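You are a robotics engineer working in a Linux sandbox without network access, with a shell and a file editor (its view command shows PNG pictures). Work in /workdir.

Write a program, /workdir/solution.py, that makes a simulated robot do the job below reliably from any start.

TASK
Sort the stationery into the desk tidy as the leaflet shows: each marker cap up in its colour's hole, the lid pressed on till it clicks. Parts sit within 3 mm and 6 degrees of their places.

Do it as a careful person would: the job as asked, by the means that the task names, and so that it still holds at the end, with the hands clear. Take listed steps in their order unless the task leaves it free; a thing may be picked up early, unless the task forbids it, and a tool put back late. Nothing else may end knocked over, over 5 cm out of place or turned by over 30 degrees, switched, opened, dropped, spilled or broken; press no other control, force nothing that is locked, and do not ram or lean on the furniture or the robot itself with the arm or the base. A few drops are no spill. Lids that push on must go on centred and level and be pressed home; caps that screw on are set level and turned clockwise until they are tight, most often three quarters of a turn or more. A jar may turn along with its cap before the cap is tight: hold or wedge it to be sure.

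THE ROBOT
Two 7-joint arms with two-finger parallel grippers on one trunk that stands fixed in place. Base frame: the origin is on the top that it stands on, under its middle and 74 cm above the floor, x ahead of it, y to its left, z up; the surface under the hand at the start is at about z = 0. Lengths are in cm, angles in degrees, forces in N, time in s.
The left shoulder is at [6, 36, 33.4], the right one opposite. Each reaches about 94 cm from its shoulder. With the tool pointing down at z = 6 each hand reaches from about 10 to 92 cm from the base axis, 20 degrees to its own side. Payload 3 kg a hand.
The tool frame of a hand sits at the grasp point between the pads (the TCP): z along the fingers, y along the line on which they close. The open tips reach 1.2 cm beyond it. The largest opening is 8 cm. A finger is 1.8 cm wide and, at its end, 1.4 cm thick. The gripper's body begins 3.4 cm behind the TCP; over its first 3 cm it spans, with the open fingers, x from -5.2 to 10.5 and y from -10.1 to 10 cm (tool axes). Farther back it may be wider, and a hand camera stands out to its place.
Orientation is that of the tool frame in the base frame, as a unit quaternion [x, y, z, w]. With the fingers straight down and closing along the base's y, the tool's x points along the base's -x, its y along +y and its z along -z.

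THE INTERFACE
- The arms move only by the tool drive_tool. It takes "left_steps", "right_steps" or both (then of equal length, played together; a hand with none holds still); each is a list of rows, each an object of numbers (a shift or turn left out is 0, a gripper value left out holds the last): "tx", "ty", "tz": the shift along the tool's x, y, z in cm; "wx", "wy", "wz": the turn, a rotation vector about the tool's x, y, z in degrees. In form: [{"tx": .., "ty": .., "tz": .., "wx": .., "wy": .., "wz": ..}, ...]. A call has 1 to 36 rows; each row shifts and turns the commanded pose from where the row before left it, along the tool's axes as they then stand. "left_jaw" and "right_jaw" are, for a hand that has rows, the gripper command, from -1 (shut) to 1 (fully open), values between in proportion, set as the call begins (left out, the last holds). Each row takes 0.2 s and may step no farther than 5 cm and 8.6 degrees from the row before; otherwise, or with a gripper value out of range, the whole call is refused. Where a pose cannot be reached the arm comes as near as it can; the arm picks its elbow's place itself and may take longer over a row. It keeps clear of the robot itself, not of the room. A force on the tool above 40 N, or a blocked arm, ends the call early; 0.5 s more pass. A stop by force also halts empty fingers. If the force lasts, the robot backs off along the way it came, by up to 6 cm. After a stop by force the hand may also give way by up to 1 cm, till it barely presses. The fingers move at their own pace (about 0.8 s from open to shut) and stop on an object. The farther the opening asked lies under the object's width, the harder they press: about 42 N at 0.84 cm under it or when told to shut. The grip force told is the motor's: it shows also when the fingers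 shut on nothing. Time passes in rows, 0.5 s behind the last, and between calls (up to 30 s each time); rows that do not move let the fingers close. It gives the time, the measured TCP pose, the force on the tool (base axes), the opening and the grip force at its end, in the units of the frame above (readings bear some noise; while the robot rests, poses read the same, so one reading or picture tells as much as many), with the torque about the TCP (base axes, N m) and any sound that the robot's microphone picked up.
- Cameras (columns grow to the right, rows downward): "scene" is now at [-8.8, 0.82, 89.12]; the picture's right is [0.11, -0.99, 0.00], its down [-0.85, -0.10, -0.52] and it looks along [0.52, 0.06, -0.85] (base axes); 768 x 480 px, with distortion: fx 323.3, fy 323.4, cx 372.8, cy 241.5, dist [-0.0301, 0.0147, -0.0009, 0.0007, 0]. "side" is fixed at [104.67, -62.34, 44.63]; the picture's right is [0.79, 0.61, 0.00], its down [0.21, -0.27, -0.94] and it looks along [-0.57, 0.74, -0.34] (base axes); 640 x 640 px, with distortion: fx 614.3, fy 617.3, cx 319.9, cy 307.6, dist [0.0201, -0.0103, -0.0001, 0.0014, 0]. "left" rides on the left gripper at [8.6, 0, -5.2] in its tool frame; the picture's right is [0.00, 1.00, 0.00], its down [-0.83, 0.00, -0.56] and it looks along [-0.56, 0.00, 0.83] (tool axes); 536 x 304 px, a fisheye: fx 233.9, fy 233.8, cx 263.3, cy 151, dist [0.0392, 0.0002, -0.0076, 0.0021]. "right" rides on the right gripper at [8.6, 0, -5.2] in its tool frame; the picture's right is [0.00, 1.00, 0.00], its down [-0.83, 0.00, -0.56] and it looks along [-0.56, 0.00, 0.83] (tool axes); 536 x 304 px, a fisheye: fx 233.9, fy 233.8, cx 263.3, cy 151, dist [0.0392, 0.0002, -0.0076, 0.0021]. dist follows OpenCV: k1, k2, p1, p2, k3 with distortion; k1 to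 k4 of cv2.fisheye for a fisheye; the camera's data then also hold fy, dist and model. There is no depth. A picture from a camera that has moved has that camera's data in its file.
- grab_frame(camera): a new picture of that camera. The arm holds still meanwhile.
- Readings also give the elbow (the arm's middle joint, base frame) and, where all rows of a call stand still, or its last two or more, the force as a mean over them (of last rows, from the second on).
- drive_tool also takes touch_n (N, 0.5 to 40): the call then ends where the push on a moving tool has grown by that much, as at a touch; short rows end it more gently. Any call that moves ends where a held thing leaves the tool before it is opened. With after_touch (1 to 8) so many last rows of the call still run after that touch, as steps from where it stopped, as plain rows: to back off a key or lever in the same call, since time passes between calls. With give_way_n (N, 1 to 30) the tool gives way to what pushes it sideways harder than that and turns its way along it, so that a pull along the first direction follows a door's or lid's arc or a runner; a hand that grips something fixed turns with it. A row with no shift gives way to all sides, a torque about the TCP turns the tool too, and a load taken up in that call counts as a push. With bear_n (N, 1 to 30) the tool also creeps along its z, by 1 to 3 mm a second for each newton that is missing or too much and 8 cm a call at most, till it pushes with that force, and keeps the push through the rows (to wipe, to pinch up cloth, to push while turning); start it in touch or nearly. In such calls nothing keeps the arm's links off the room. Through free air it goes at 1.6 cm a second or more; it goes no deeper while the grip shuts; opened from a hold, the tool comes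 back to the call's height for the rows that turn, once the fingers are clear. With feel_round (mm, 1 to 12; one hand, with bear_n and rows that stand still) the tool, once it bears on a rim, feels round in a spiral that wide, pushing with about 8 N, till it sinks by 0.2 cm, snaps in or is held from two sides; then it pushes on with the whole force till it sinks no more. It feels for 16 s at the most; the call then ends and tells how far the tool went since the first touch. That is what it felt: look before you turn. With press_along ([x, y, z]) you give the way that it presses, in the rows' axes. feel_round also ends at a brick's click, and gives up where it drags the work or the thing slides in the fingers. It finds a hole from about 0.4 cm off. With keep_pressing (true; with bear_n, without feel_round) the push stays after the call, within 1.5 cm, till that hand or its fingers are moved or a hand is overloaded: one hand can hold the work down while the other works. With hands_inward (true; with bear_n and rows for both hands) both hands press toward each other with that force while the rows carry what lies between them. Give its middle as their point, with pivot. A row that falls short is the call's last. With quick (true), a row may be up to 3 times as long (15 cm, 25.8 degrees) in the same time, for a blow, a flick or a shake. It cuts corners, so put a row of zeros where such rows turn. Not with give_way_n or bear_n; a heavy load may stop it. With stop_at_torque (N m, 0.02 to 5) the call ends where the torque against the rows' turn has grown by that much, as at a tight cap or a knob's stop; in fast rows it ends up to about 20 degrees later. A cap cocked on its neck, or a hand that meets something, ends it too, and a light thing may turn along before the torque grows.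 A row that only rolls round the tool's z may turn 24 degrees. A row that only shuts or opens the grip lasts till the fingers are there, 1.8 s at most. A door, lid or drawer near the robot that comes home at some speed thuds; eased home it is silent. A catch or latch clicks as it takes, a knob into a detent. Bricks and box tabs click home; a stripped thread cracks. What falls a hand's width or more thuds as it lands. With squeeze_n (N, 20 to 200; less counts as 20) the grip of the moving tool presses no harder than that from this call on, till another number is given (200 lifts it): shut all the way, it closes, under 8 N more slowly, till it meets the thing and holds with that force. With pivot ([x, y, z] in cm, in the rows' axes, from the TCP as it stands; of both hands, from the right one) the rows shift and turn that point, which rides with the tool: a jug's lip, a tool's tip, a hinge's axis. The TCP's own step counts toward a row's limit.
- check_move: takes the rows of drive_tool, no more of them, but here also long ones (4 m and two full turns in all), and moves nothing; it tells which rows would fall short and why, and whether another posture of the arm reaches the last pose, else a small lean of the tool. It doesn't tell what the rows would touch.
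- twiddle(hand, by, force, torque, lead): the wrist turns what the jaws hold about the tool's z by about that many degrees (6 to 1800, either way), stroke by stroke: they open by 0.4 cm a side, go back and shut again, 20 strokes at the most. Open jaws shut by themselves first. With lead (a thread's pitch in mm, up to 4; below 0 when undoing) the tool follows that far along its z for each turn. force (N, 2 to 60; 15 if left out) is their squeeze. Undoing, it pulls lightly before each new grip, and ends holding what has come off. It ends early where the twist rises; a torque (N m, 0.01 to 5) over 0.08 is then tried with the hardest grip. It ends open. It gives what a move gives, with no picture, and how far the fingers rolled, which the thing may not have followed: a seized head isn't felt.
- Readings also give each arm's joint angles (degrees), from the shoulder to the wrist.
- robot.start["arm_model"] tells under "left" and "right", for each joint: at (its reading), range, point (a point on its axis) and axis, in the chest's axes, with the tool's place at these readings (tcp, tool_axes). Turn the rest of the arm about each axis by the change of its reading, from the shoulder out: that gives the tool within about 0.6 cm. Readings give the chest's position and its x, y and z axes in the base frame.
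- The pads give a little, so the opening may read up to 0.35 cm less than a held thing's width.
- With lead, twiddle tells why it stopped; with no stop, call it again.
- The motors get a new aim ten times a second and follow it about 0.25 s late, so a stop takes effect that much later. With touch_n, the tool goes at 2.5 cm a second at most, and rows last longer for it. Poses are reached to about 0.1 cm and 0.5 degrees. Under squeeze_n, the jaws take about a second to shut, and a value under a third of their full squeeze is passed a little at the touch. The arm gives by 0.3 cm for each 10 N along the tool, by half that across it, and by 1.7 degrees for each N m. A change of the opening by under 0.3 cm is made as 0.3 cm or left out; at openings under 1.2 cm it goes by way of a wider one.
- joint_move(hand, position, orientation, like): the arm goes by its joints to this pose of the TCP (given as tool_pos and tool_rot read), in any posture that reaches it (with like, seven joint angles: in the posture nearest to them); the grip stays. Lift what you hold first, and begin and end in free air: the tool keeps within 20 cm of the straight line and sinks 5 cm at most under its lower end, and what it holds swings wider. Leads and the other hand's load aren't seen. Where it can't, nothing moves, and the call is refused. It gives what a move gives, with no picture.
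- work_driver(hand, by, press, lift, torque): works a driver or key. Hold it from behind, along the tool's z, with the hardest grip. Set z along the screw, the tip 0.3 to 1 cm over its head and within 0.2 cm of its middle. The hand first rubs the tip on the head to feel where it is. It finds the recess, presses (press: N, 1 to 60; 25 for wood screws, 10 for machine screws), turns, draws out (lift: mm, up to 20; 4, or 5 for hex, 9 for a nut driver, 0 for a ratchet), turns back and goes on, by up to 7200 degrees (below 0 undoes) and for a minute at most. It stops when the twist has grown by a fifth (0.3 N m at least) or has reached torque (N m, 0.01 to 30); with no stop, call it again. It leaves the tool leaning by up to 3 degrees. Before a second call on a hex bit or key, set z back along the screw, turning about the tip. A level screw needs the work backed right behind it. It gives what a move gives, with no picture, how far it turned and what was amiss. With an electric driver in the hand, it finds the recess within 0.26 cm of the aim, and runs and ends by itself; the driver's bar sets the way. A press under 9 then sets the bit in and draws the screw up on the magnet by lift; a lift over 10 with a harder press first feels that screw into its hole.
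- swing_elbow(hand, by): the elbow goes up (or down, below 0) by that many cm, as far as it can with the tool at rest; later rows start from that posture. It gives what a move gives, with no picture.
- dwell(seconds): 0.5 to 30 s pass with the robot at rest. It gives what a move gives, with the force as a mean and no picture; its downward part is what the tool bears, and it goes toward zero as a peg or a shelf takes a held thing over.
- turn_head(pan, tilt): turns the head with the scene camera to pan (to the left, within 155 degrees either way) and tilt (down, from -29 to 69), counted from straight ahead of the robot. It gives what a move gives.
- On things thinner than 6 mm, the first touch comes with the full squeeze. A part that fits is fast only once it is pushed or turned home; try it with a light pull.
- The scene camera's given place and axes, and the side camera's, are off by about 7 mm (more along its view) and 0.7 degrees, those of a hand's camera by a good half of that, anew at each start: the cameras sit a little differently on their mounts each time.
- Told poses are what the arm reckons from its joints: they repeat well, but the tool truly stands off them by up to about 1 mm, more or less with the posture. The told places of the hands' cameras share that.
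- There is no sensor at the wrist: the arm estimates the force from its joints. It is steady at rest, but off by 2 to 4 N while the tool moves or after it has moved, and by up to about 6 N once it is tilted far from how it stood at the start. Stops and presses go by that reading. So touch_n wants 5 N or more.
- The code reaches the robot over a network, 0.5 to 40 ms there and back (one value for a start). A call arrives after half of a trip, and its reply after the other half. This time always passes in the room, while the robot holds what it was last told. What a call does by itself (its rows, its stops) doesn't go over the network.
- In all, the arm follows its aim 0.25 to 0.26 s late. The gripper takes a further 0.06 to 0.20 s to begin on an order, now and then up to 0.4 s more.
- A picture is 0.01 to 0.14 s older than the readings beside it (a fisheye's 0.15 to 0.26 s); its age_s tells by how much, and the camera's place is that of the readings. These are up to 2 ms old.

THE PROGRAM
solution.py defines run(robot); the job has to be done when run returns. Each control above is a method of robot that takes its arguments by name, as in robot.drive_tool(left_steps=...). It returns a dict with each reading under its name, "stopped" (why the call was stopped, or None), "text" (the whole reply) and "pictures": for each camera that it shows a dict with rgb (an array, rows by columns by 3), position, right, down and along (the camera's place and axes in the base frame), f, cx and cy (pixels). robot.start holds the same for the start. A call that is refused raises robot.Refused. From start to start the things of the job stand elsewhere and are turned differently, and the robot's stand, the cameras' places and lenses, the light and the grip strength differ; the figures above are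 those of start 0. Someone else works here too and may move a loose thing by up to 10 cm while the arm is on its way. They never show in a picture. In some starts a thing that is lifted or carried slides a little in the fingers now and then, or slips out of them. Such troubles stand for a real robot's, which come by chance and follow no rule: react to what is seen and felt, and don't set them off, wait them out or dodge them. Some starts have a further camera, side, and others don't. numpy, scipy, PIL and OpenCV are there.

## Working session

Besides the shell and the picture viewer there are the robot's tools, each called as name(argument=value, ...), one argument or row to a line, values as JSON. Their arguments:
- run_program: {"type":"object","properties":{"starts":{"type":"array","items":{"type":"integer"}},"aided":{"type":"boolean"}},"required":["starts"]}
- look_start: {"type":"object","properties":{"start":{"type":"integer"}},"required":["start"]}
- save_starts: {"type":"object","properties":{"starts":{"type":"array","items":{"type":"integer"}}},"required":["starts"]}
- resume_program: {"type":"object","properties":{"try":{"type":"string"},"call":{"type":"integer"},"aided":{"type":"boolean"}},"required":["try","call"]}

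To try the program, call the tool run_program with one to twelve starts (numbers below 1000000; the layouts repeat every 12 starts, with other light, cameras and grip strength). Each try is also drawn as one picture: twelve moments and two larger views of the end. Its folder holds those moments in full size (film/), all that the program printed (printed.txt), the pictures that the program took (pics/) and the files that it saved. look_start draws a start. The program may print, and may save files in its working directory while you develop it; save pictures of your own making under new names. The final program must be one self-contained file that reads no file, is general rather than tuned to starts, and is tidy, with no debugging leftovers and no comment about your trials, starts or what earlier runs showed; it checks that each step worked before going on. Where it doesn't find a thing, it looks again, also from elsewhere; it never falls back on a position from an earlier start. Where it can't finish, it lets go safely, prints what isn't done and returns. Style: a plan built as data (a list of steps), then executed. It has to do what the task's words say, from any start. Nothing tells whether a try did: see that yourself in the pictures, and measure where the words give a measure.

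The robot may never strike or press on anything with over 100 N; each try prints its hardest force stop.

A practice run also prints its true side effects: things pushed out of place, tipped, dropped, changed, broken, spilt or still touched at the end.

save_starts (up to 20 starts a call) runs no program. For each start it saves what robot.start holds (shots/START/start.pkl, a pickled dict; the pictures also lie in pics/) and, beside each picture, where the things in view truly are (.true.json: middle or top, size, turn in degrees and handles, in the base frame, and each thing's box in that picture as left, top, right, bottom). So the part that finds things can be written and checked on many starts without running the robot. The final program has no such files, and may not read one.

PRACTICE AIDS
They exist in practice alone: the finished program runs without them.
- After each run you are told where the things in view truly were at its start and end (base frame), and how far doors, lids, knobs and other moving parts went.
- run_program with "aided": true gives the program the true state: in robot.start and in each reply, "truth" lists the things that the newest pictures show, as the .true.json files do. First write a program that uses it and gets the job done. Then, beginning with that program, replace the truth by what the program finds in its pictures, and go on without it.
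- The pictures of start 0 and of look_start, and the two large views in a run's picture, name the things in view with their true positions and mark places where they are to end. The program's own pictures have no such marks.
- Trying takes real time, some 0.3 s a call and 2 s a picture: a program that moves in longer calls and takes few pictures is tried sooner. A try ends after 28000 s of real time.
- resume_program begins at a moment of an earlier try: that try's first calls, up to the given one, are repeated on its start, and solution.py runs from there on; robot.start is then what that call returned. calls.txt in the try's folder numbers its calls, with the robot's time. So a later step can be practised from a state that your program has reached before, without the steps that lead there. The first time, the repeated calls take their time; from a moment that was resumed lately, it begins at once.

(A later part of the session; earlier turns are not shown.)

```bash
cd /workdir && wc -l src/*.py && cat src/50_job.py
```

```text
   16 src/00_head.py
  110 src/10_geometry.py
  285 src/20_shapes.py
  535 src/25_vision.py
   75 src/30_chain.py
  107 src/35_hand.py
  129 src/40_plan.py
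  541 src/50_job.py
 1798 total
# ---------------------------------------------------------------- carrying it out

CLOSE = spread(0.1, 0.08, 0.15, 0.15)
HELD = np.r_[0.08, 0.02, 0.05, np.radians([0.7, 0.15, 0.15])]
SLID = np.r_[0.5, 0.02, 0.5, np.radians([0.7, 7, 0.3])]
BACK, AWAY = shift(z=-7), shift(z=-14)
MEETING = 56, 0, 34
HAND_OVER, DRAG = 13, 55  # what it costs to pass a thing to the other hand, and to drag it into the open first
ROUNDS, ATTEMPTS = 3, 4


class Job:
    def __init__(self, robot):
        self.robot, self.room = robot, Room()
        self.hands = [Hand(robot, side) for side in HALVES]
        self.busy, self.shunned, self.done = self.hands[0], [], set()

    # ------------------------------------------------------------ moving

    def other(self, hand):
        return self.hands[hand is self.hands[0]]

    def park(self, hand):
        place = shift(57, 3 + 48 * hand.sign, 32) @ DOWN
        if gap(hand.pose, place)[0] > 1:
            self.travel(hand, place)

    def use(self, hand):
        """Make room for a hand: the other one goes aside."""
        self.busy = self.other(hand)
        self.park(self.busy)
        self.busy = hand

    def route(self, hand, goal):
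        """The lowest way to a pose that is clear: straight up, over by the joints, straight down."""
        final = hand.chain.posture(goal)
        if final is None:
            raise Trouble("a pose is out of reach")
        load = (hand.load, hand.load.grip) if hand.load else ()
        hull = np.vstack([hand_body(8)[1], *([apply(hand.load.grip, hand.load.shape.hull)] if load else [])])
        ways, (low, top) = [], sorted([hand.pose[2, 3], goal[2, 3]])
        for height in [*np.arange(top, 48, 2.5), *np.arange(top - 2.5, low, -2.5), low]:
            ends = [shift(z=max(0, height - pose[2, 3])) @ pose for pose in (hand.pose, goal)]
            first, last = hand.chain.solve(ends[0], hand.joints, 8), hand.chain.solve(ends[1], final)
            if first is None:
                first = hand.chain.solve(ends[0], hand.joints)
            if first is None or last is None:
                continue
            postures = np.linspace(first, last, 2 + int(np.abs(last - first).max() / 4))
            poses = [ends[0], *(hand.chain.pose(joints) for joints in postures[1:-1]), ends[1]]
            room = min(min(self.room.clearance(pose, hand.opening, *load), self.room.elbow_room(hand.chain.limbs(joints)) + 1,
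                           apply(pose, hull)[:, 2].min() - 4.5) for pose, joints in zip(poses, postures))
            ways.append((room, poses, last))
            if room > 2:
                break
        if not ways:
            raise Trouble("there is no way to a pose")
        return max(ways, key=lambda way: way[0])[1:]

    def travel(self, hand, goal):
        poses, joints = self.route(hand, goal)
        hand.drive(poses[:1], 2.5, rest=0)
        hand.drive(poses[1:-1:2] + poses[-1:], 3.0 if hand.load else 4.0)
        if np.abs(hand.joints - joints).max() > 30 or gap(hand.pose, poses[-1])[0] > 1:
            high = shift(z=max(0, (34 if hand.load else 26) - poses[-1][2, 3])) @ poses[-1]
            hand.drive([shift(z=high[2, 3] - hand.pose[2, 3]) @ hand.pose])
            hand.repose(high, joints)
        hand.drive([goal], 2.0, rest=2)

    # ------------------------------------------------------------ looking

    def look_from(self, hand, pose, opening):
        self.use(hand)
        self.travel(hand, pose)
        if abs(hand.opening - opening) > 0.3:
            hand.jaws(opening)
        return hand.picture()

    def sweep(self):
        """Pictures of the whole bench: those from straight above, and the others."""
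        above, aslant = [], []
        for hand in self.hands:
            for x, y, yaw, pitch, distance in SURVEY:
                pose = hand.aim((x, HALVES[hand.side] + hand.sign * y, 0), hand.sign * yaw, pitch, distance)
                if hand.chain.posture(pose) is not None and not hand.load:
                    (aslant if yaw else above).append(self.look_from(hand, pose, 8))
        return above, aslant

    def circle(self, point, distance=24, pitch=22):
        """Pictures of a place from three sides; the less the pitch, the more aslant."""
        def reluctance(hand):
            return hand.load is not None, abs(HALVES[hand.side] - point[1]) + 4 * self.effort(hand, hand.aim(point, 0, pitch, distance + 4))

        hand, views = min(self.hands, key=reluctance), []
        for yaw in (0, -80, -160):
            poses = (hand.aim(point, hand.sign * yaw, pitch, distance + more) for more in range(0, 13, 2))
            pose = next((pose for pose in poses if self.room.clearance(pose, 8) > 1 and self.effort(hand, pose) < 10), None)
            if pose is not None:
                views.append(self.look_from(hand, pose, 8))
        if not views:
            raise Trouble("a place can't be looked at")
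        return views

    def behold(self, point, top):
        """Close pictures of a place in the tidy from three sides, trued on the tidy after it has been trued on them."""
        views, base = self.circle([*point[:2], top], 17, 22 if top < 8 else 0), self.room["base"]
        with self.room.as_one(base):
            self.room.refine(base, views, spread(0.2, 0.005, 0.05, 0.7))
        for view in views:
            self.room.align(view, self.room.tidy(), CLOSE, CLOSE)
        return views

    def confirm(self, thing, chart):
        """Search a chart for a thing and look from close by where it seems to be; True if it is there."""
        fits = [(SURE, None, thing.shape)]
        for thing.pose, thing.shape in self.room.hunt(thing, chart):
            views = self.circle(thing.middle, 20)
            self.room.tell_apart(thing, views + chart.views)
            self.room.refine(thing, views, FREE)
            height = thing.middle[2] - apply(thing.shape.rests[0], thing.shape.middle)[2]
            merit = self.room.rest(thing, views, shift(z=min(FLOORS, key=lambda z: abs(z - height))))
            fits.append((merit, thing.pose, thing.shape))
            if merit > PLAIN:
                break
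        _, thing.pose, thing.shape = max(fits, key=lambda fit: fit[0])
        return thing.pose is not None

    def find(self, thing, near=None, views=None):
        """Look for a thing: round a place if there is one, else or then all over the bench."""
        if near is not None and self.confirm(thing, Chart.around(views or self.circle([*near[:2], 2]), near)):
            return
        if not self.confirm(thing, Chart(sum(self.sweep(), []), *BEYOND)):
            raise Trouble(f"the {thing.name} isn't to be seen")

    def review(self, point, views):
        """Find anew the tidy and the loose things round a place, where pictures no longer show them as they were."""
        base = self.room["base"]
        with self.room.as_one(base):
            if self.room.upset(base, views):
                self.room.search(base, Chart.around(views, base.middle), [shift(z=BOARD)], LEVEL)
        for thing in (self.room[step.thing] for step in PLAN):
            loose = thing.pose is not None and not thing.hand and not thing.parent
            if loose and np.linalg.norm(thing.middle[:2] - point[:2]) < 18 and self.room.upset(thing, views):
                before = thing.pose, thing.shape
                thing.pose, thing.shape = next(iter(self.room.hunt(thing, Chart.around(views, thing.middle))), before)

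    # ------------------------------------------------------------ choosing

    def seats(self, step):
        """The poses in which a thing is in its place."""
        parent = self.room[step.parent].like(self.room["base"].pose)
        return [parent @ step.place @ spin for spin in self.room[step.thing].shape.spins]

    def seat_like(self, step, pose):
        return min(self.seats(step), key=lambda seat: gap(seat, pose)[1])

    def error(self, step):
        """How far a thing is from its place, and by what angle."""
        thing = self.room[step.thing]
        seat = self.seat_like(step, thing.pose)
        angle = lean(inverse(seat) @ thing.pose) if thing.shape.turns > 4 else gap(seat, thing.pose)[1]
        return np.linalg.norm(step.weights * (apply(inverse(seat), thing.middle) - thing.shape.middle)), angle

    def headroom(self, step, tool, grasp):
        """How far above a pose the hand has to stay to be clear, shut and opened, and how clear it is on its way down."""
        height, least, skip = step.depth + 1, 5.0, [self.room[step.thing]]
        for lower in np.linspace(height, 0, 1 + int(height / (0.1 if step.fall else 1.0))):
            room = min(self.room.clearance(shift(z=lower) @ tool, opening, skip=skip) for opening in (grasp.width, grasp.loose))
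            if room < 0.13:
                break
            height, least = lower, min(least, room)
        return height, least

    def effort(self, hand, tool):
        joints = hand.chain.posture(tool)
        if joints is None or hand.chain.margin(joints) < 4:
            return np.inf
        room = self.room.elbow_room(hand.chain.limbs(joints))
        return hand.chain.effort(joints) + 2 * max(0, 2 - room) + 20 * (room < 0)

    def ways_in(self, step, hand, grasp, grip):
        """What each way of setting a held thing in its place costs, and the seat that it ends in."""
        ways, skip = [], [self.room[step.thing]]
        for count, seat in enumerate(self.seats(step) if grasp.direct else ()):
            tool = seat @ inverse(grip)
            if self.room.clearance(shift(z=step.fall) @ tool, grasp.loose, skip=skip) > 0 and self.effort(hand, tool) < np.inf:
                height, room = self.headroom(step, tool, grasp)
                if height <= step.fall:
                    ways.append((self.effort(hand, tool) + height + (0 if height else 2 * max(0, 1 - room)), count))
        return ways

    def second_grasp(self, step, giver, held, grip):
        """The best grasp in which the other hand can take a thing over, if there is one, and what setting it in so costs."""
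        taker, costs, best = self.other(giver), {}, (np.inf, None, np.inf)
        for grasp in step.grasps:
            if grasp.direct and grasp.width:
                poses = (shift(z=out) @ grip @ grasp.pose @ shift(z=-back) for out, back in ((0, 0), (0, 3), (0, 8), (3, 0), (8, 0)))
                room = min(apart(hand_body(held.loose), hand_body(grasp.wide), pose) for pose in poses)
                if room > 0.8:
                    costs[grasp] = grasp.cost + 3 * max(0, 3 - room) + 2.5 * self.shunned.count((taker, grasp))
        for grasp in sorted(costs, key=costs.get):
            if costs[grasp] + 5 < best[0]:
                way = self.way_cost(step, taker, grasp)
                best = min(best, (costs[grasp] + way, grasp, way), key=lambda choice: choice[0]) if way < 18 else best
        return best[1:]

    def way_cost(self, step, hand, grasp):
        return min(self.ways_in(step, hand, grasp, inverse(grasp.pose)), default=[np.inf])[0]

    def nearly(self, step):
        return np.less(self.error(step), (1.3, 25)).all()

    def choose(self, step):
        """The hand and the grasp that suit a step best."""
        thing, starts, best = self.room[step.thing], [], (np.inf, None, None)
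        floor, drag = min(thing.foot, BOARD) - 0.15, 0 if self.nearly(step) else DRAG
        for grasp in step.grasps:
            tool = thing.pose @ grasp.pose
            if tool[2, 2] < (0.3 if grasp.width else -0.9) and apply(tool, hand_body(grasp.wide)[1])[:, 2].min() > floor:
                further = HAND_OVER * (not grasp.direct) if grasp.width else drag
                starts.append((grasp.cost + 4 * (1 + tool[2, 2]) + further, grasp, tool))
        for least, grasp, tool in sorted(starts, key=lambda start: start[0]):
            if least > best[0]:
                break
            room = min(self.room.clearance(tool @ shift(z=-back), grasp.wide, skip=[thing]) for back in (0.2, 0.6, 2, 4.5, 7))
            for hand in self.hands if room > 0 else ():
                cost = least + self.effort(hand, tool) + 5 * max(0, 0.8 - room) + 2.5 * self.shunned.count((hand, grasp))
                if grasp.width and cost < best[0]:
                    way, handed = self.way_cost(step, hand, grasp), cost + HAND_OVER * grasp.direct
                    if way == np.inf and handed + 3 < best[0]:
                        cost, way = handed, self.second_grasp(step, hand, grasp, inverse(grasp.pose))[1]
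                    cost += way
                best = min(best, (cost, hand, grasp), key=lambda choice: choice[0])
        if best[1] is None:
            raise Trouble(f"there is no way to take the {thing.name} to its place")
        return best[1:]

    def meeting(self, tools):
        """The pose in front of the robot in which both hands reach a thing best; each tool is given in the thing's frame."""
        across = turning(sum(hand.sign * apply(tool, -20 * Z) for hand, tool in tools.items()), Y)
        middle = np.mean([tool[:3, 3] for tool in tools.values()], 0)
        poses = [shift(*MEETING) @ turn(Y, angle) @ across @ shift(*-middle) for angle in range(0, 360, 20)]
        return min(poses, key=lambda pose: sum(self.effort(hand, pose @ tool @ back) for hand, tool in tools.items() for back in (shift(), AWAY)))

    def vantage(self, hand, tool, sights):
        """Of the poses from which a hand may look, the easiest and clearest; a load held by its side goes out of the way."""
        def cost(sight):
            room = self.room.clearance(tool @ sight, hand.opening, hand.load, hand.load.grip)
            return self.effort(hand, tool @ sight) - room - sight[1, 3] * hand.load.grip[1, 3] / 4

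        return tool @ min(sights, key=cost)

    # ------------------------------------------------------------ handling

    def approach(self, step):
        """Bring a hand to where it sees the thing ahead of its fingers; gives the hand and the pose in which it takes it."""
        thing = self.room[step.thing]
        for _ in range(4):
            if thing.pose is None:
                self.find(thing)
            views = self.circle(thing.middle, 20) if step.wary else []
            hand, grasp = self.choose(step)
            self.use(hand)
            hand.grasp, middle, before = grasp, thing.middle, thing.pose
            views.append(self.look_from(hand, before @ grasp.pose @ BACK, grasp.wide))
            if grasp.width and not self.room.search(thing, Chart.around(views, middle, 13), [thing.stand], LEVEL):
                self.find(thing, middle)
                continue
            thing.pose = thing.like(before)
            if np.less(gap(before, thing.pose), (0.8, 6)).all():
                return hand, thing.pose @ grasp.pose
        raise Trouble(f"the {thing.name} isn't where it was seen")

    def pick(self, step, hand, tool):
        thing, grasp = self.room[step.thing], hand.grasp
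        hand.drive([tool @ shift(z=-2.5)], 2.0)
        hand.settle(tool @ shift(z=-2.5))
        grounded = apply(tool, [0, 0, 1.2])[2] < thing.foot + 0.15
        if hand.feel(tool @ shift(z=0.3 * grounded), 0.3) and thing.middle[2] > thing.foot + 0.3:
            hand.drive([hand.pose @ shift(z=-0.1)])
        short = apply(inverse(hand.pose), tool[:3, 3])[2]
        if short < 0.5:
            hand.jaws(0)
        if short >= 0.5 or not hand.holds():
            hand.back_off(grasp.wide)
            raise Trouble(f"the fingers didn't get hold of the {thing.name}")
        way = (step.depth + 1.5) * thing.pose[:3, 2] if self.error(step)[0] < 1.5 else 5 * Z
        thing.grip = thing.first_grip = shift(z=short) @ inverse(grasp.pose)
        thing.origin = thing.pose
        thing.hand, thing.parent, hand.load = hand, None, thing
        hand.drive([shift(*1.2 * unit(way)) @ hand.pose], 0.4, rest=0)
        hand.drive([shift(*way) @ hand.pose], 1.5)

    def slide(self, step, hand, tool):
        """With the shut fingertips on its top, set right a thing that lies a little off its place, or drag it into the open."""
        thing = self.room[step.thing]
        goal = self.seat_like(step, thing.pose) if self.nearly(step) else self.room.way_out(thing) @ thing.pose
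        hand.settle(tool @ shift(z=-1))
        if hand.feel(tool @ shift(z=0.5), 0.1):
            hand.drive([], rest=4, bear_n=7)
            hand.drive([goal @ inverse(thing.pose) @ hand.pose], max(0.05, gap(goal, thing.pose)[0] / 25), rest=2, bear_n=7)
            thing.pose = goal
        hand.back_off(0)
        if not self.nearly(step):
            self.find(thing, thing.middle)

    def hand_over(self, step):
        """Pass a thing to the other hand, which takes it so that it can set it in."""
        thing = self.room[step.thing]
        giver, taker = thing.hand, self.other(thing.hand)
        taker.grasp = self.second_grasp(step, giver, giver.grasp, thing.grip)[0]
        if taker.grasp is None:
            self.give_up(giver, "can't be set in as it was held")
        tools = {taker: taker.grasp.pose, giver: inverse(thing.grip)}
        meeting = self.meeting(tools)
        self.use(giver)
        for hand in (giver, taker):
            self.travel(hand, meeting @ tools[hand] @ AWAY)
        giver.drive([meeting @ tools[giver]], 2.0, rest=3)
        tool = giver.pose @ thing.grip @ taker.grasp.pose
        try:
            taker.drive([tool @ shift(z=-3)], 1.5, opening=taker.grasp.wide)
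            taker.settle(tool @ shift(z=-3))
            taker.feel(tool, 0.3)
            taker.jaws(0)
            if not taker.holds():
                raise Trouble(f"the other hand didn't get hold of the {thing.name}")
            thing.grip = thing.first_grip = inverse(taker.pose) @ tool @ inverse(taker.grasp.pose)
            thing.hand, taker.load, giver.load, self.busy = taker, thing, None, taker
        finally:
            empty = self.other(thing.hand)
            empty.back_off(empty.grasp.loose)
            empty.drive([empty.pose @ BACK], 2.0)
        upright = DOWN @ thing.grip
        thing.origin = shift(*apply(thing.origin, thing.shape.middle)[:2], BOARD - apply(upright, thing.shape.hull)[:, 2].min()) @ upright

    def line_up(self, step, hand, drift, bumped):
        """See how the thing sits in the hand and where its place is; gives the drift of the arm from that place."""
        thing, parent, view, fits = hand.load, self.room[step.parent], hand.picture(drift), []
        firm = HELD * (0.3 if step.wary else 1, 1, 1, 1, 1, 1)
        for doubt, favour in ((firm, 0.03 if bumped else 0.25), (SLID, 0)):
            thing.grip = thing.first_grip
            self.room.refine(thing, [view], doubt)
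            edges = self.room.support(thing, [view])[0]
            fits.append((edges + favour, edges, thing.grip))
        _, edges, thing.grip = max(fits, key=lambda fit: fit[0])
        if edges < 0.4 and self.lay_loose(thing):
            thing.grip = thing.first_grip
            self.give_up(hand, "doesn't sit in the hand as it should")
        self.room.align(view, self.room.tidy(), CLOSE, CLOSE)
        edges, _, counts = np.transpose([self.room.support(part, [view]) for part in self.room.tidy()])
        if counts.sum() > 2 * ENOUGH and np.average(edges, weights=counts) < 0.55:
            raise Trouble("the tidy isn't where it was")
        before = parent.pose
        if self.room.support(parent, [view])[2] > ENOUGH:
            self.room.fit({parent: spread(0.03, 0.005, 0.05, 0.2)}, [view], [parent], (3, 2))
        seen, parent.pose = parent.pose, before
        return view.drift @ seen @ inverse(before)

    def put(self, step):
        thing = self.room[step.thing]
        if not self.ways_in(step, thing.hand, thing.hand.grasp, thing.grip):
            self.hand_over(step)
        hand, hover, thing.shape = thing.hand, shift(z=max(step.depth, step.fall) + 1), SHAPES[thing.name]
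        ways = self.ways_in(step, hand, hand.grasp, thing.grip)
        if not ways:
            self.give_up(hand, "can't be set in as it was held")
        seat = self.seats(step)[min(ways)[1]]
        self.use(hand)
        for entry in step.entries:
            self.travel(hand, self.vantage(hand, hover @ seat @ inverse(thing.grip), step.sights))
            drift = shift()
            for _ in range(2):
                drift = self.line_up(step, hand, drift, entry is not step.entries[0])
                tools = [drift @ seat @ pose @ inverse(thing.grip) for pose in entry]
                hand.settle(hover @ tools[-1])
            height, hand.clicked = min(self.headroom(step, seat @ inverse(thing.grip), hand.grasp)[0], step.fall), False
            if self.lower(step, hand, tools, height) and (not step.press or hand.press()):
                hand.drop()
                thing.pose = seat
                return hand.back_off(hand.grasp.loose)
            hand.drive([hover @ tools[-1]], 1.0, rest=2)
        if self.lay_loose(thing):
            self.give_up(hand, "doesn't go in")
        raise Trouble(f"the {thing.name} doesn't go in")

    def lower(self, step, hand, tools, height):
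        """Lower a thing into its place, or to a height above it; False if it is held up."""
        *way, tool = tools
        if way:
            hand.drive(way[:1], 0.5, rest=2)
            if hand.feel(way[1], 0.2):
                return False
            hand.drive(way[2:], 0.15, rest=2)
        if height:
            touched = hand.feel(shift(z=height) @ tool, 0.3)
        else:
            touched = step.depth > 2 and hand.feel(shift(z=1) @ tool, 0.4)
            touched = touched or hand.feel(shift(z=-0.25) @ tool, 0.2)
        return not touched or hand.pose[2, 3] - tool[2, 3] < (height + 0.3 if height else min(0.7, step.depth / 2))

    def lay_loose(self, thing):
        """Whether a thing was taken from the bare board or bench, where it can be laid again."""
        return apply(thing.origin, thing.shape.hull)[:, 2].min() < BOARD + 0.25

    def give_up(self, hand, why):
        """Put the load back, to take it anew."""
        name = hand.load.name
        self.put_back(hand)
        raise Trouble(f"the {name} {why}")

    def put_back(self, hand):
        """Set the load down where it was taken from."""
        thing = hand.load
        tool = thing.origin @ inverse(thing.grip)
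        self.use(hand)
        self.travel(hand, shift(z=3) @ tool)
        self.set_down(hand, shift(z=-0.3) @ tool)

    def set_down(self, hand, tool):
        hand.feel(tool)
        hand.drop()
        hand.back_off(hand.grasp.loose)

    def seated(self, step, views, slack=0.3):
        """Whether the pictures show a thing in its place; one that has room there may lie off it by the slack."""
        thing = self.room[step.thing]
        thing.parent, thing.shape = None, SHAPES[thing.name]
        self.room.refine(thing, views, spread(0.2, 0.2, 1.5, 2))
        merit = self.room.rest(thing, views, self.seats(step)[0], [shift()], 0.15)
        distance, angle = self.error(step)
        if merit < SURE or distance > (0.4 if step.snug else slack) or angle > 4:
            return False
        if step.snug:
            thing.pose = blend(self.seat_like(step, thing.pose), thing.pose, 0.5)
        thing.parent = self.room[step.parent]
        return True

    def inspect(self, step, slack):
        """Make sure that a thing is in its place; if it isn't, find where it is."""
        thing = self.room[step.thing]
        views = self.behold(thing.middle, apply(thing.pose, thing.shape.hull)[:, 2].max())
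        if self.seated(step, views, slack):
            return True
        print(f"{step.thing}: not in its place")
        if self.room.merit(thing, views) < SURE + 0.1 and self.room.refine(thing, views, spread(0.5, 0.5, 5, 6)) < SURE + 0.1:
            self.find(thing, thing.middle, views)
        return False

    def recover(self, step):
        """After a trouble: get the hand clear and look round the place anew, first for what has fallen."""
        hand, thing = self.busy, self.room[step.thing]
        hand.drive([], rest=3)
        lost = hand.load and not hand.holds()
        if lost:
            hand.drop()
            hand.jaws(hand.grasp.loose)
        hand.drive([shift(z=5) @ hand.pose], 1.5)
        if self.room["base"].pose is None:
            return
        near = (self.room["base"] if thing.hand or thing.pose is None else thing).middle
        if lost:
            thing.pose = None
        views = self.circle([*near[:2], 2])
        found = lost and self.confirm(thing, Chart.around(views, near))
        self.review(near, views)
        if lost and not found:
            self.find(thing, near, views)

    def do(self, step):
        """Carry out one step; True if its thing is seen in its place after it."""
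        thing, troubled = self.room[step.thing], False
        for attempt in range(ATTEMPTS + 1):
            try:
                if troubled:
                    self.recover(step)
                troubled = False
                if self.room["base"].pose is None:
                    self.room.survey(*self.sweep())
                if self.room["base"].pose is None:
                    raise Trouble("the base isn't to be seen")
                if not thing.hand:
                    if thing.pose is not None and self.error(step)[0] < 0.5 and self.inspect(step, min(0.3, 0.17 + 0.04 * attempt)):
                        return True
                    if attempt == ATTEMPTS:
                        break
                    hand, tool = self.approach(step)
                    (self.pick if hand.grasp.width else self.slide)(step, hand, tool)
                if thing.hand:
                    self.put(step)
            except Trouble as trouble:
                print(f"{step.thing}: {trouble}")
                self.shunned.append((self.busy, self.busy.grasp))
                troubled = True
        return False

    def complete(self, stage):
        """Carry out the steps of a stage; one that fails is tried again after the others."""
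        steps = [step for step in PLAN if step.stage == stage]
        for step in ROUNDS * steps:
            if step not in self.done and self.do(step):
                self.done.add(step)
        return self.done.issuperset(steps)

    def recheck(self, stage):
        """Look again at the things of a stage, and do over what has been upset."""
        steps, views = [step for step in PLAN if step.stage == stage], []
        with contextlib.suppress(Trouble):
            views = self.behold(self.room[steps[0].parent].middle, 14)
        for step in steps:
            before = self.room[step.thing].pose
            if not self.seated(step, views):
                self.room[step.thing].pose = before
                self.done.remove(step)
        return self.complete(stage)

    def finish(self):
        """Let go of what is still held, and take both hands away."""
        for hand in self.hands:
            with contextlib.suppress(Trouble):
                if hand.load:
                    self.put_back(hand)
            with contextlib.suppress(Trouble):
                if hand.load:
                    self.set_down(hand, shift(z=-hand.pose[2, 3]) @ hand.pose)
            with contextlib.suppress(Trouble):
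                self.park(hand)

    def run(self):
        try:
            for stage, earlier in {step.stage: step.recheck for step in PLAN}.items():
                if not self.complete(stage) or earlier and not self.recheck(earlier):
                    break
        finally:
            self.finish()
            left = [step.thing for step in PLAN if step not in self.done]
            print("Not done: " + ", ".join(left) if left else "Everything is in its place.")


def run(robot):
    Job(robot).run()
```

```bash
cd /workdir && cat src/00_head.py src/10_geometry.py src/20_shapes.py
```

```text
"""Sort the stationery into the desk tidy, in the order of the leaflet.

The hands' cameras find each thing by fitting a model of its edges and colours. Every step of PLAN is looked at,
picked up, lined up over its place, set down and looked at again; what isn't right is done over.
"""
import contextlib
import copy
import functools
import itertools
from dataclasses import dataclass

import cv2
import numpy as np
from scipy.optimize import linear_sum_assignment
from scipy.spatial.transform import Rotation


# ---------------------------------------------------------------- geometry (cm, degrees)

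X, Y, Z = np.eye(3)


def unit(v):
    v = np.asarray(v, float)
    return v / (np.linalg.norm(v, axis=-1, keepdims=True) + 1e-12)


def shift(x=0.0, y=0.0, z=0.0):
    T = np.eye(4)
    T[:3, 3] = x, y, z
    return T


def turn(axis, degrees):
    T = np.eye(4)
    T[:3, :3] = cv2.Rodrigues(np.radians(degrees) * np.asarray(axis, float))[0]
    return T


DOWN = turn(Y, 180)


def turning(a, b):
    """The shortest turn that takes one direction to another."""
    return frame(Rotation.align_vectors([b], [a])[0].as_matrix(), 0)


def frame(rotation, position):
    T = np.eye(4)
    T[:3, :3], T[:3, 3] = rotation, position
    return T


def inverse(T):
    return frame(T[:3, :3].T, -T[:3, :3].T @ T[:3, 3])


def apply(T, points):
    return np.asarray(points, float) @ T[:3, :3].T + T[:3, 3]


def rotation_vector(R):
    return Rotation.from_matrix(R[:3, :3]).as_rotvec()


def from_twist(twist):
    return frame(cv2.Rodrigues(np.array(twist[3:], float))[0], twist[:3])


def to_twist(T):
    return np.r_[T[:3, 3], rotation_vector(T)]


def gap(A, B):
    """Distance and angle between two poses."""
    twist = to_twist(inverse(A) @ B)
    return np.linalg.norm(twist[:3]), np.degrees(np.linalg.norm(twist[3:]))


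def blend(A, B, share):
    twist = to_twist(inverse(A) @ B)
    return A @ from_twist(twist * share)


def heading(T):
    return np.degrees(np.arctan2(T[1, 0], T[0, 0]))


def lean(T):
    return np.degrees(np.arccos(np.clip(T[2, 2], -1, 1)))


def box(x, y, z):
    """A box as (middle, half size); each extent is a pair, or a half size about zero."""
    span = np.array([(-e, e) if np.isscalar(e) else sorted(e) for e in (x, y, z)], float)
    return np.array([span.mean(1), (span[:, 1] - span[:, 0]) / 2])


def hidden(eye, points, boxes):
    """Which points lie behind one of the boxes, seen from the eye (all in the boxes' frame)."""
    way = points - eye
    way = np.where(np.abs(way) < 1e-9, 1e-9, way)[:, None]
    a = (boxes[:, 0] - boxes[:, 1] - eye) / way
    b = (boxes[:, 0] + boxes[:, 1] - eye) / way
    enter, leave = np.minimum(a, b).max(2), np.maximum(a, b).min(2)
    return ((enter < leave) & (leave > 0) & (enter < 1)).any(1)


def box_distance(points, boxes):
    """Signed distance of each point from the nearest box."""
    q = np.abs(points[:, None] - boxes[:, 0]) - boxes[:, 1]
    return (np.linalg.norm(np.maximum(q, 0), axis=2) + np.minimum(q.max(2), 0)).min(1)


def apart(one, other, pose):
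    """The least distance between two bodies, each as (boxes, points on their edges); the other has a pose in the first's frame."""
    return min(box_distance(apply(pose, other[1]), one[0]).min(), box_distance(apply(inverse(pose), one[1]), other[0]).min())


def box_edges(boxes, step=0.9):
    """Points along the edges of boxes."""
    points = []
    for (middle, half), axis, signs in itertools.product(boxes, range(3), itertools.product((1, -1), repeat=2)):
        along = np.linspace(-1, 1, 2 + int(2 * half[axis] / step))
        points.append(middle + half * np.roll(np.c_[along, np.tile(signs, (len(along), 1))], axis, 1))
    return np.unique(np.vstack(points).round(3), axis=0)
# ---------------------------------------------------------------- what the things look like

CONVEX, OUTLINE, CONCAVE, FLAT, SIDE, BAND = range(6)
BROAD = np.full(3, np.nan)  # the step across a face that is never too narrow to be told from its neighbour
SIGNS = list(itertools.product((1, -1), repeat=2))
COLOURS = ["wood", "brown", "paper", "frost", "white", "slate", "black", "soot", "pink", "lime", "red", "green", "blue"]


class Shape:
    """The edges, coloured spots and boxes of one kind of thing. Its origin is the middle of its foot."""

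    def __init__(self, turns, boxes, hides_itself=False, rests=(shift(),), reversible=False):
        self.turns, self.hides_itself, self.rests, self.reversible = turns, hides_itself, rests, reversible
        self.spins = [turn(Z, 360 / turns * k) for k in range(turns)]
        self.boxes = np.array(boxes)
        self.hull = box_edges(self.boxes)
        low, high = self.hull.min(0), self.hull.max(0)
        self.middle, self.half = (low + high) / 2, (high - low) / 2
        self.edges, self.spots, self.twins = np.zeros((0, 20)), np.zeros((0, 7)), []

    def attitudes(self):
        """All ways in which it may lie after a fall, each with its lowest point on the floor."""
        rings, poses = 10 if self.half.max() > 6 else 6, []
        for tilt in np.linspace(0, 180, rings + 1)[:1 + rings // (1 + self.reversible)]:
            count = max(1, 4 * round(rings * np.sin(np.radians(tilt)) / 2) // self.turns)
            poses += [turn(X, tilt) @ turn(Z, spin) @ shift(*-self.middle) for spin in np.arange(count) * 360 / self.turns / count]
        return [shift(z=-apply(pose, self.hull)[:, 2].min()) @ pose for pose in poses]

    def joined(self, parts):
        """This shape with others in it, each given with its pose, as one."""
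        whole = copy.copy(self)
        whole.hides_itself = self.hides_itself or bool(parts)
        for shape, pose in parts:
            ways = (shape.edges[:, 3:18].reshape(-1, 5, 3) @ pose[:3, :3].T).reshape(-1, 15)
            boxes = np.stack([apply(pose, shape.boxes[:, 0]), shape.boxes[:, 1] @ np.abs(pose[:3, :3]).T], 1)
            whole.edges = np.vstack([whole.edges, np.c_[apply(pose, shape.edges[:, :3]), ways, shape.edges[:, 18:]]])
            whole.boxes = np.vstack([whole.boxes, boxes])
        return whole

    def edge(self, point, way, one, other, kind, radius=0.0):
        """A point of an edge between two faces, each given as (normal, step across the face)."""
        self.edges = np.vstack([self.edges, np.r_[point, unit(way), unit(one[0]), one[1], unit(other[0]), other[1], kind, radius]])

    def line(self, a, b, one, other, kind=CONVEX, trim=0.3, radius=0.0, step=0.35):
        a, way = np.array(a, float), np.subtract(b, a)
        length = np.linalg.norm(way)
        count = max(1, int((length - 2 * trim) / max(step, length / 30)))
        for along in trim + (np.arange(count) + 0.5) / count * (length - 2 * trim):
            self.edge(a + way * along / length, way, one, other, kind, radius)

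    def rim(self, x, half_x, half_y, z, top, side, kind=CONVEX, out=1, up=1, trim=0.3):
        """A level rectangle of edges, between a face that looks up or down and walls that look out or in."""
        sense = 1 if kind == CONCAVE else -1
        for way, across, along in ((X, half_x, half_y), (-X, half_x, half_y), (Y, half_y, half_x), (-Y, half_y, half_x)):
            middle, half = np.array([x, 0, z]) + way * across, np.cross(Z, way) * along
            faces = (Z * up, sense * out * way * top), (out * way, sense * up * Z * side)
            self.line(middle - half, middle + half, *faces, kind, min(trim, 0.8 * along))

    def uprights(self, half_x, half_y, low, high, kind=CONVEX):
        for a, b in SIGNS:
            faces = (a * X, -2 * b * half_y * Y), (b * Y, -2 * a * half_x * X)
            self.line([a * half_x, b * half_y, low], [a * half_x, b * half_y, high], *faces, kind)

    def block(self, half_x, half_y, low, high, top=9.0):
        self.rim(0, half_x, half_y, high, min(top, 2 * half_x, 2 * half_y), high - low)
        self.rim(0, half_x, half_y, low, 2 * min(half_x, half_y), high - low, up=-1)
        if high - low > 1:
            self.uprights(half_x, half_y, low, high)

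    def paint(self, colour, xs, ys, zs, normal=Z):
        for point in itertools.product(xs, ys, zs):
            self.spots = np.vstack([self.spots, np.r_[point, normal, COLOURS.index(colour)]])


def walls(x, y, z, inner_x, inner_y):
    """Four boxes round an opening; all extents are pairs."""
    return [box((x[0], inner_x[0]), y, z), box((inner_x[1], x[1]), y, z),
            box(inner_x, (y[0], inner_y[0]), z), box(inner_x, (inner_y[1], y[1]), z)]


def base_shape():
    boxes = walls((-17, -6.5), (-6, 6), (1, 1.8), (-15.7, -7.9), (-3.9, 3.9))
    boxes += walls((-6.5, 17), (-6, 6), (1, 1.8), (-5.1, 15.5), (-4.7, 4.7))
    shape = Shape(1, boxes + [box(17, 6, (0, 1))], hides_itself=True)
    shape.block(17, 6, 0, 1.8, top=1.2)
    for x, half_x, half_y in ((-11.8, 3.9, 3.9), (5.2, 10.3, 4.7)):
        shape.rim(x, half_x, half_y, 1.8, 1.2, 0.8, out=-1)
        shape.rim(x, half_x, half_y, 1.0, 5, 0.8, CONCAVE, out=-1)
    shape.paint("wood", np.linspace(-15, 15, 7), (-5.3, 5.3), [1.8])
    return shape


def pot_shape():
    boxes = walls((-3.75, 3.75), (-3.75, 3.75), (0, 9), (-3.5, 3.5), (-3.5, 3.5)) + [box(3.5, 3.5, (0, 0.4))]
    shape = Shape(4, boxes, hides_itself=True)
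    shape.rim(0, 3.78, 3.78, 8.93, 7, 9, OUTLINE, trim=0.7)
    shape.rim(0, 3.73, 3.73, 0, 7, 9, OUTLINE, up=-1, trim=0.7)
    shape.rim(0, 3.48, 3.48, 8.93, 0.3, 9, out=-1, trim=0.7)
    shape.uprights(3.68, 3.68, 0.5, 8.3, OUTLINE)
    shape.paint("black", (-2, 0, 2), (-2, 0, 2), [0.5])
    shape.paint("black", (-3.5, 3.5), (-3.5, 3.5), (3, 6, 8.5), 0 * Z)
    return shape


def fallen_pot_shape():
    """The pot's outline, and its solid bottom where that is seen from outside or squarely through the mesh."""
    shape = Shape(4, pot_shape().boxes)
    shape.rim(0, 3.78, 3.78, 8.93, 7, 9, OUTLINE, trim=0.7)
    shape.rim(0, 3.75, 3.75, 0, 7, 9, OUTLINE, up=-1, trim=0.7)
    shape.uprights(3.7, 3.7, 0.5, 8.5, OUTLINE)
    for normal in (-0.7 * Z, 0.35 * Z):
        shape.paint("soot", (-2.6, 0, 2.6), (-2.6, 0, 2.6), [0.2], normal)
    shape.twins = [shift(z=4.5) @ turning(Z, way) @ shift(z=-4.5) for way in (X, Y, Z, -X, -Y, -Z)]
    return shape


HOLES = {"black": (-1.8, 1.8), "blue": (1.8, 1.8), "red": (-1.8, -1.8), "green": (1.8, -1.8)}


def grid_shape():
    shape = Shape(1, [box(3.9, 3.9, (2.2, 2.58)), box(3.25, 3.25, (0, 2.2)), box(0.46, 0.46, (2.58, 4.35))], hides_itself=True)
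    shape.block(3.9, 3.9, 2.2, 2.58)
    shape.rim(0, 3.25, 3.25, 0, 6, 2, up=-1, trim=0.8)
    for colour, (x, y) in HOLES.items():
        for count, angle in enumerate(np.radians(np.arange(0, 360, 22.5))):
            out = np.array([np.cos(angle), np.sin(angle), 0])
            for radius, inside, outside in ((1.5, 0.48, 0.5), (1.02, 1.0, 0.48)):
                shape.edge([x, y, 2.58] + radius * out, np.cross(Z, out), (Z, -inside * out), (Z, outside * out), FLAT)
            if count % 2:
                shape.paint(colour, [x + 1.26 * out[0]], [y + 1.26 * out[1]], [2.6])
    for x, y in ((3.4, 3.4), (3.2, 0), (0, 3.2)):
        shape.paint("white", {x, -x}, {y, -y}, [2.6])
    return shape


def fallen_grid_shape():
    """The grid with its underside."""
    shape = grid_shape()
    shape.uprights(3.25, 3.25, 0, 2.2)
    for (x, y), angle in itertools.product(HOLES.values(), np.radians(np.arange(0, 360, 30))):
        out = np.array([np.cos(angle), np.sin(angle), 0])
        shape.edge([x, y, 0] + 1.02 * out, np.cross(Z, out), (-Z, -out), (-Z, 0.5 * out), FLAT)
    shape.paint("white", (-2.6, 0, 2.6), [0], [0], -Z)
    shape.paint("black", (-1.8, 1.8), (-1.8, 1.8), [0], -Z)
    return shape


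def marker_shape(colour):
    boxes = [box(x, y, (0, 13.5)) for x, y in ((0.81, 0.3), (0.6, 0.6), (0.3, 0.81))]
    shape = Shape(16, boxes, rests=[shift(z=0.85) @ turn(X, -90) @ shift(z=-6.75)])
    free = (Z, BROAD), (Z, BROAD)
    for radius in (0.84, -0.84):
        shape.line(0.5 * Z, 12.8 * Z, *free, SIDE, radius=radius)
    for (z, radius, up), angle in itertools.product(((13.49, 0.73, Z), (0.07, 0.62, -Z)), np.radians(np.arange(0, 360, 22.5))):
        out = np.array([np.cos(angle), np.sin(angle), 0])
        shape.edge(z * Z + radius * out, np.cross(Z, out), (up, -out), (out, -up), OUTLINE)
    for z, side in itertools.product((1.19, 4.03, 6.59, 9.15), np.linspace(-0.55, 0.55, 6)):
        shape.edge(z * Z, Z, *free, BAND, side)
    for out in (X, Y, -X, -Y):
        shape.paint(colour, [0.7 * out[0]], [0.7 * out[1]], (5.0, 5.3, 5.6, 10.2, 10.8, 11.4, 12.0, 12.6), out)
        shape.paint("white", [0.7 * out[0]], [0.7 * out[1]], (2.2, 2.6, 3.0, 7.6, 7.9, 8.3), out)
    shape.paint(colour, (-0.2, 0.2), (-0.2, 0.2), [13.5])
    return shape


def case_shape():
    boxes = walls((-10.2, 10.2), (-4.6, 4.6), (0, 4.6), (-9.95, 9.95), (-4.35, 4.35)) + [box(9.95, 4.35, (0, 0.4))]
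    shape = Shape(2, boxes)
    shape.rim(0, 10.21, 4.6, 4.55, 9, 4, OUTLINE, trim=1.2)
    shape.rim(0, 10.19, 4.57, 0, 9, 4, OUTLINE, up=-1, trim=1.2)
    shape.paint("frost", np.linspace(-9, 9, 7), (-3.5, 0, 3.5), [2.3], 0 * Z)
    return shape


def lid_shape():
    shape = Shape(2, [box(10.55, 4.95, (0, 1.1)), box(3, 0.71, (1.1, 2.8))])
    shape.rim(0, 10.58, 4.97, 0.95, 9, 9, OUTLINE, trim=1.3)
    shape.rim(0, 10.58, 4.97, 0, 9, 9, OUTLINE, up=-1, trim=1.3)
    shape.rim(0, 3, 0.71, 2.69, 1.4, 1.5, OUTLINE, trim=0.6)
    shape.rim(0, 3, 0.71, 1.16, 1.4, 1.5, OUTLINE, up=-1, trim=0.6)
    shape.paint("frost", np.linspace(-9.5, 9.5, 7), (-3.8, 3.8), [1.1], 0 * Z)
    return shape


def divider_shape():
    """A plate with a light top edge, of which the corners and the part that stands out of the holder are described."""
    shape = Shape(2, [box(0.1, 4.25, (0, 3.9))], rests=[shift(z=0.5)])
    for a, b in SIGNS:
        shape.line([0.11 * a, 0, 3.88], [0.11 * a, 4.24 * b, 3.88], (a * X + 0.25 * Z, BROAD), (a * X, BROAD), trim=0.15)
        shape.line([0.11 * a, 4.24 * b, 1.3], [0.11 * a, 4.24 * b, 3.8], (a * X, BROAD), (b * Y, BROAD), OUTLINE, 0.1)
        for z, up in ((3.88, Z), (0, -Z)):
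            shape.edge([0.02 * a, 4.14 * b, z], X, (up, BROAD), (b * Y, BROAD), OUTLINE)
    shape.paint("black", [0], (-3.5, -1.7, 0, 1.7, 3.5), (1.8, 2.5, 3.2), 0 * Z)
    return shape


def fallen_divider_shape():
    shape = Shape(2, divider_shape().boxes, rests=[shift(z=0.1) @ turn(Y, 90) @ shift(z=-1.95)], reversible=True)
    corners = [(0, -4.25, 0), (0, 4.25, 0), (0, 4.25, 3.9), (0, -4.25, 3.9)]
    for (a, b), face in itertools.product(zip(corners, corners[1:] + corners[:1]), (X, -X)):
        shape.line(a, b, (face, BROAD), (face, BROAD), FLAT)
    shape.paint("slate", [0], (-3.5, -1.7, 0, 1.7, 3.5), (0.7, 2.0, 3.2), 0 * Z)
    return shape


def memo_shape():
    shape = Shape(2, [box(2.55, 3.8, (0, 1.7))], reversible=True)
    shape.block(2.56, 3.81, 0, 1.69)
    shape.paint("pink", (-1.9, 0, 1.9), np.linspace(-3.1, 3.1, 5), [1.7])
    shape.paint("pink", (-1.5, 1.5), (-2.5, 2.5), [0.85], 0 * Z)
    return shape


def clip_shape(colour):
    """A foldback clip as it lies: the wedge toward -y, the wires toward +y."""
    shape = Shape(1, [box(2.05, (-3.55, -0.95), (0, 1.6)), box(1.0, (-0.95, 3.55), (0, 0.7))], reversible=True)
    ridge, lip, heel = np.array([0, -3.46, 1.65]), np.array([0, -0.92, 0.74]), np.array([0, -3.58, 0])
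    slope, half, chin = np.cross(X, lip - ridge), 2.07 * X, lip - 0.3 * Z
    shape.line(ridge - half, ridge + half, (slope, lip - ridge), (-Y, heel - ridge))
    shape.line(heel - half, heel + half, (-Z, 2 * Y), (-Y, ridge - heel))
    shape.line(lip - half, lip + half, (slope, BROAD), (Y, BROAD), OUTLINE)
    shape.line(chin - half, chin + half, (-Z, BROAD), (Y, BROAD), OUTLINE)
    for side in (1, -1):
        shape.line(ridge + side * half, lip + side * half, (slope, -side * 4 * X), (side * X, -0.7 * Z))
        shape.line(ridge + side * half, heel + side * half, (-Y, -side * 4 * X), (side * X, 1.5 * Y))
        wire = [(0.92, -0.9, 0.6), (0.4, 1.45, 0.4), (0.97, 2.6, 0.3), (0.85, 3.15, 0.25), (0.0, 3.5, 0.2)]
        for a, b in zip(wire, wire[1:]):
            shape.line(np.multiply(a, (side, 1, 1)), np.multiply(b, (side, 1, 1)), (Z, BROAD), (Z, BROAD), FLAT, 0.0)
    for y, z in ((-2.9, 1.45), (-2.2, 1.2), (-1.5, 0.95)):
        shape.paint(colour, (-1.5, -0.5, 0.5, 1.5), [y], [z], 0 * Z)
    return shape


def leaflet_shape():
    """The sheet on its stand, facing +x when upright, with the frames of its print."""
    shape = Shape(1, [box((-3, 0), 21, (0, 29.7))], rests=[shift(z=-0.6) @ turn(Y, -30)])
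    for left, right, low, high in ((-21, 21, 0, 29.7), (-10.1, 10.1, 9.7, 18.5), (5.55, 19.4, 2.2, 7.0)):
        corners = [(0, left, low), (0, right, low), (0, right, high), (0, left, high)]
        for a, b in zip(corners, corners[1:] + corners[:1]):
            across = 3 * unit(np.cross(X, np.subtract(b, a)))
            shape.line(a, b, (X, across), (X, -across), FLAT)
    shape.paint("paper", [0], (-20.5, -9, 3, 13, 20.5), (1.4, 8.5), X)
    shape.paint("brown", [0], (6, 7, 8.5, 9.7), (2.6, 6.6), X)
    return shape


SHAPES = {
    "base": base_shape(), "case": case_shape(), "lid": lid_shape(),
    "pot": pot_shape(), "grid": grid_shape(),
    "first memo block": memo_shape(), "second memo block": memo_shape(),
    **{colour + " marker": marker_shape(colour) for colour in HOLES},
    "pink clip": clip_shape("pink"), "green clip": clip_shape("lime"),
    "first divider": divider_shape(), "second divider": divider_shape(),
    "leaflet": leaflet_shape(), "holder": Shape(2, [box(3.4, 5, (0, 1.6))]),
}
FALLEN = {**SHAPES, "pot": fallen_pot_shape(), "grid": fallen_grid_shape(),
          "first divider": fallen_divider_shape(), "second divider": fallen_divider_shape()}


def fingers_shape():
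    """The edges of the pads that a hand's own camera sees while its fingers stand wide open."""
    shape = Shape(1, [box(0.9, 5.4, 0.9)])
    edges = [((0.88, 4.15, 0.905), (0.88, 4.85, 0.905)), ((0.88, 4.945, 0.8), (0.88, 4.945, -0.4)),
             ((0.63, 4.85, -0.6), (-0.67, 4.85, -0.6)), ((-0.82, 4.15, -0.635), (-0.82, 4.75, -0.635))]
    for side, ends in itertools.product((1, -1), edges):
        shape.line(*np.multiply(ends, (1, side, 1)), (X, BROAD), (X, BROAD), FLAT, 0.0, step=0.2)
    return shape


FINGERS = fingers_shape()


def hand_boxes(opening):
    """The gripper in its tool frame: fingers, body and camera."""
    boxes = [box(3.2, 10, (-10, -3.4)), box((-5.3, -3), 2.2, (-8.2, -4.2)), box(5, 5, (-24, -10)),
             box((3, 11), 1.6, (-8.6, -3.9))]
    for side in (1, -1):
        for inner, outer, z in ((0, 1.4, (-0.9, 1.2)), (0.4, 2.0, (-1.6, -0.9)), (0.8, 2.6, (-3.4, -1.6))):
            boxes.append(box(0.95, (side * (opening / 2 + inner), side * (opening / 2 + outer)), z))
    return np.array(boxes)


@functools.cache
def hand_body(opening):
    return hand_boxes(opening), box_edges(hand_boxes(opening))
```

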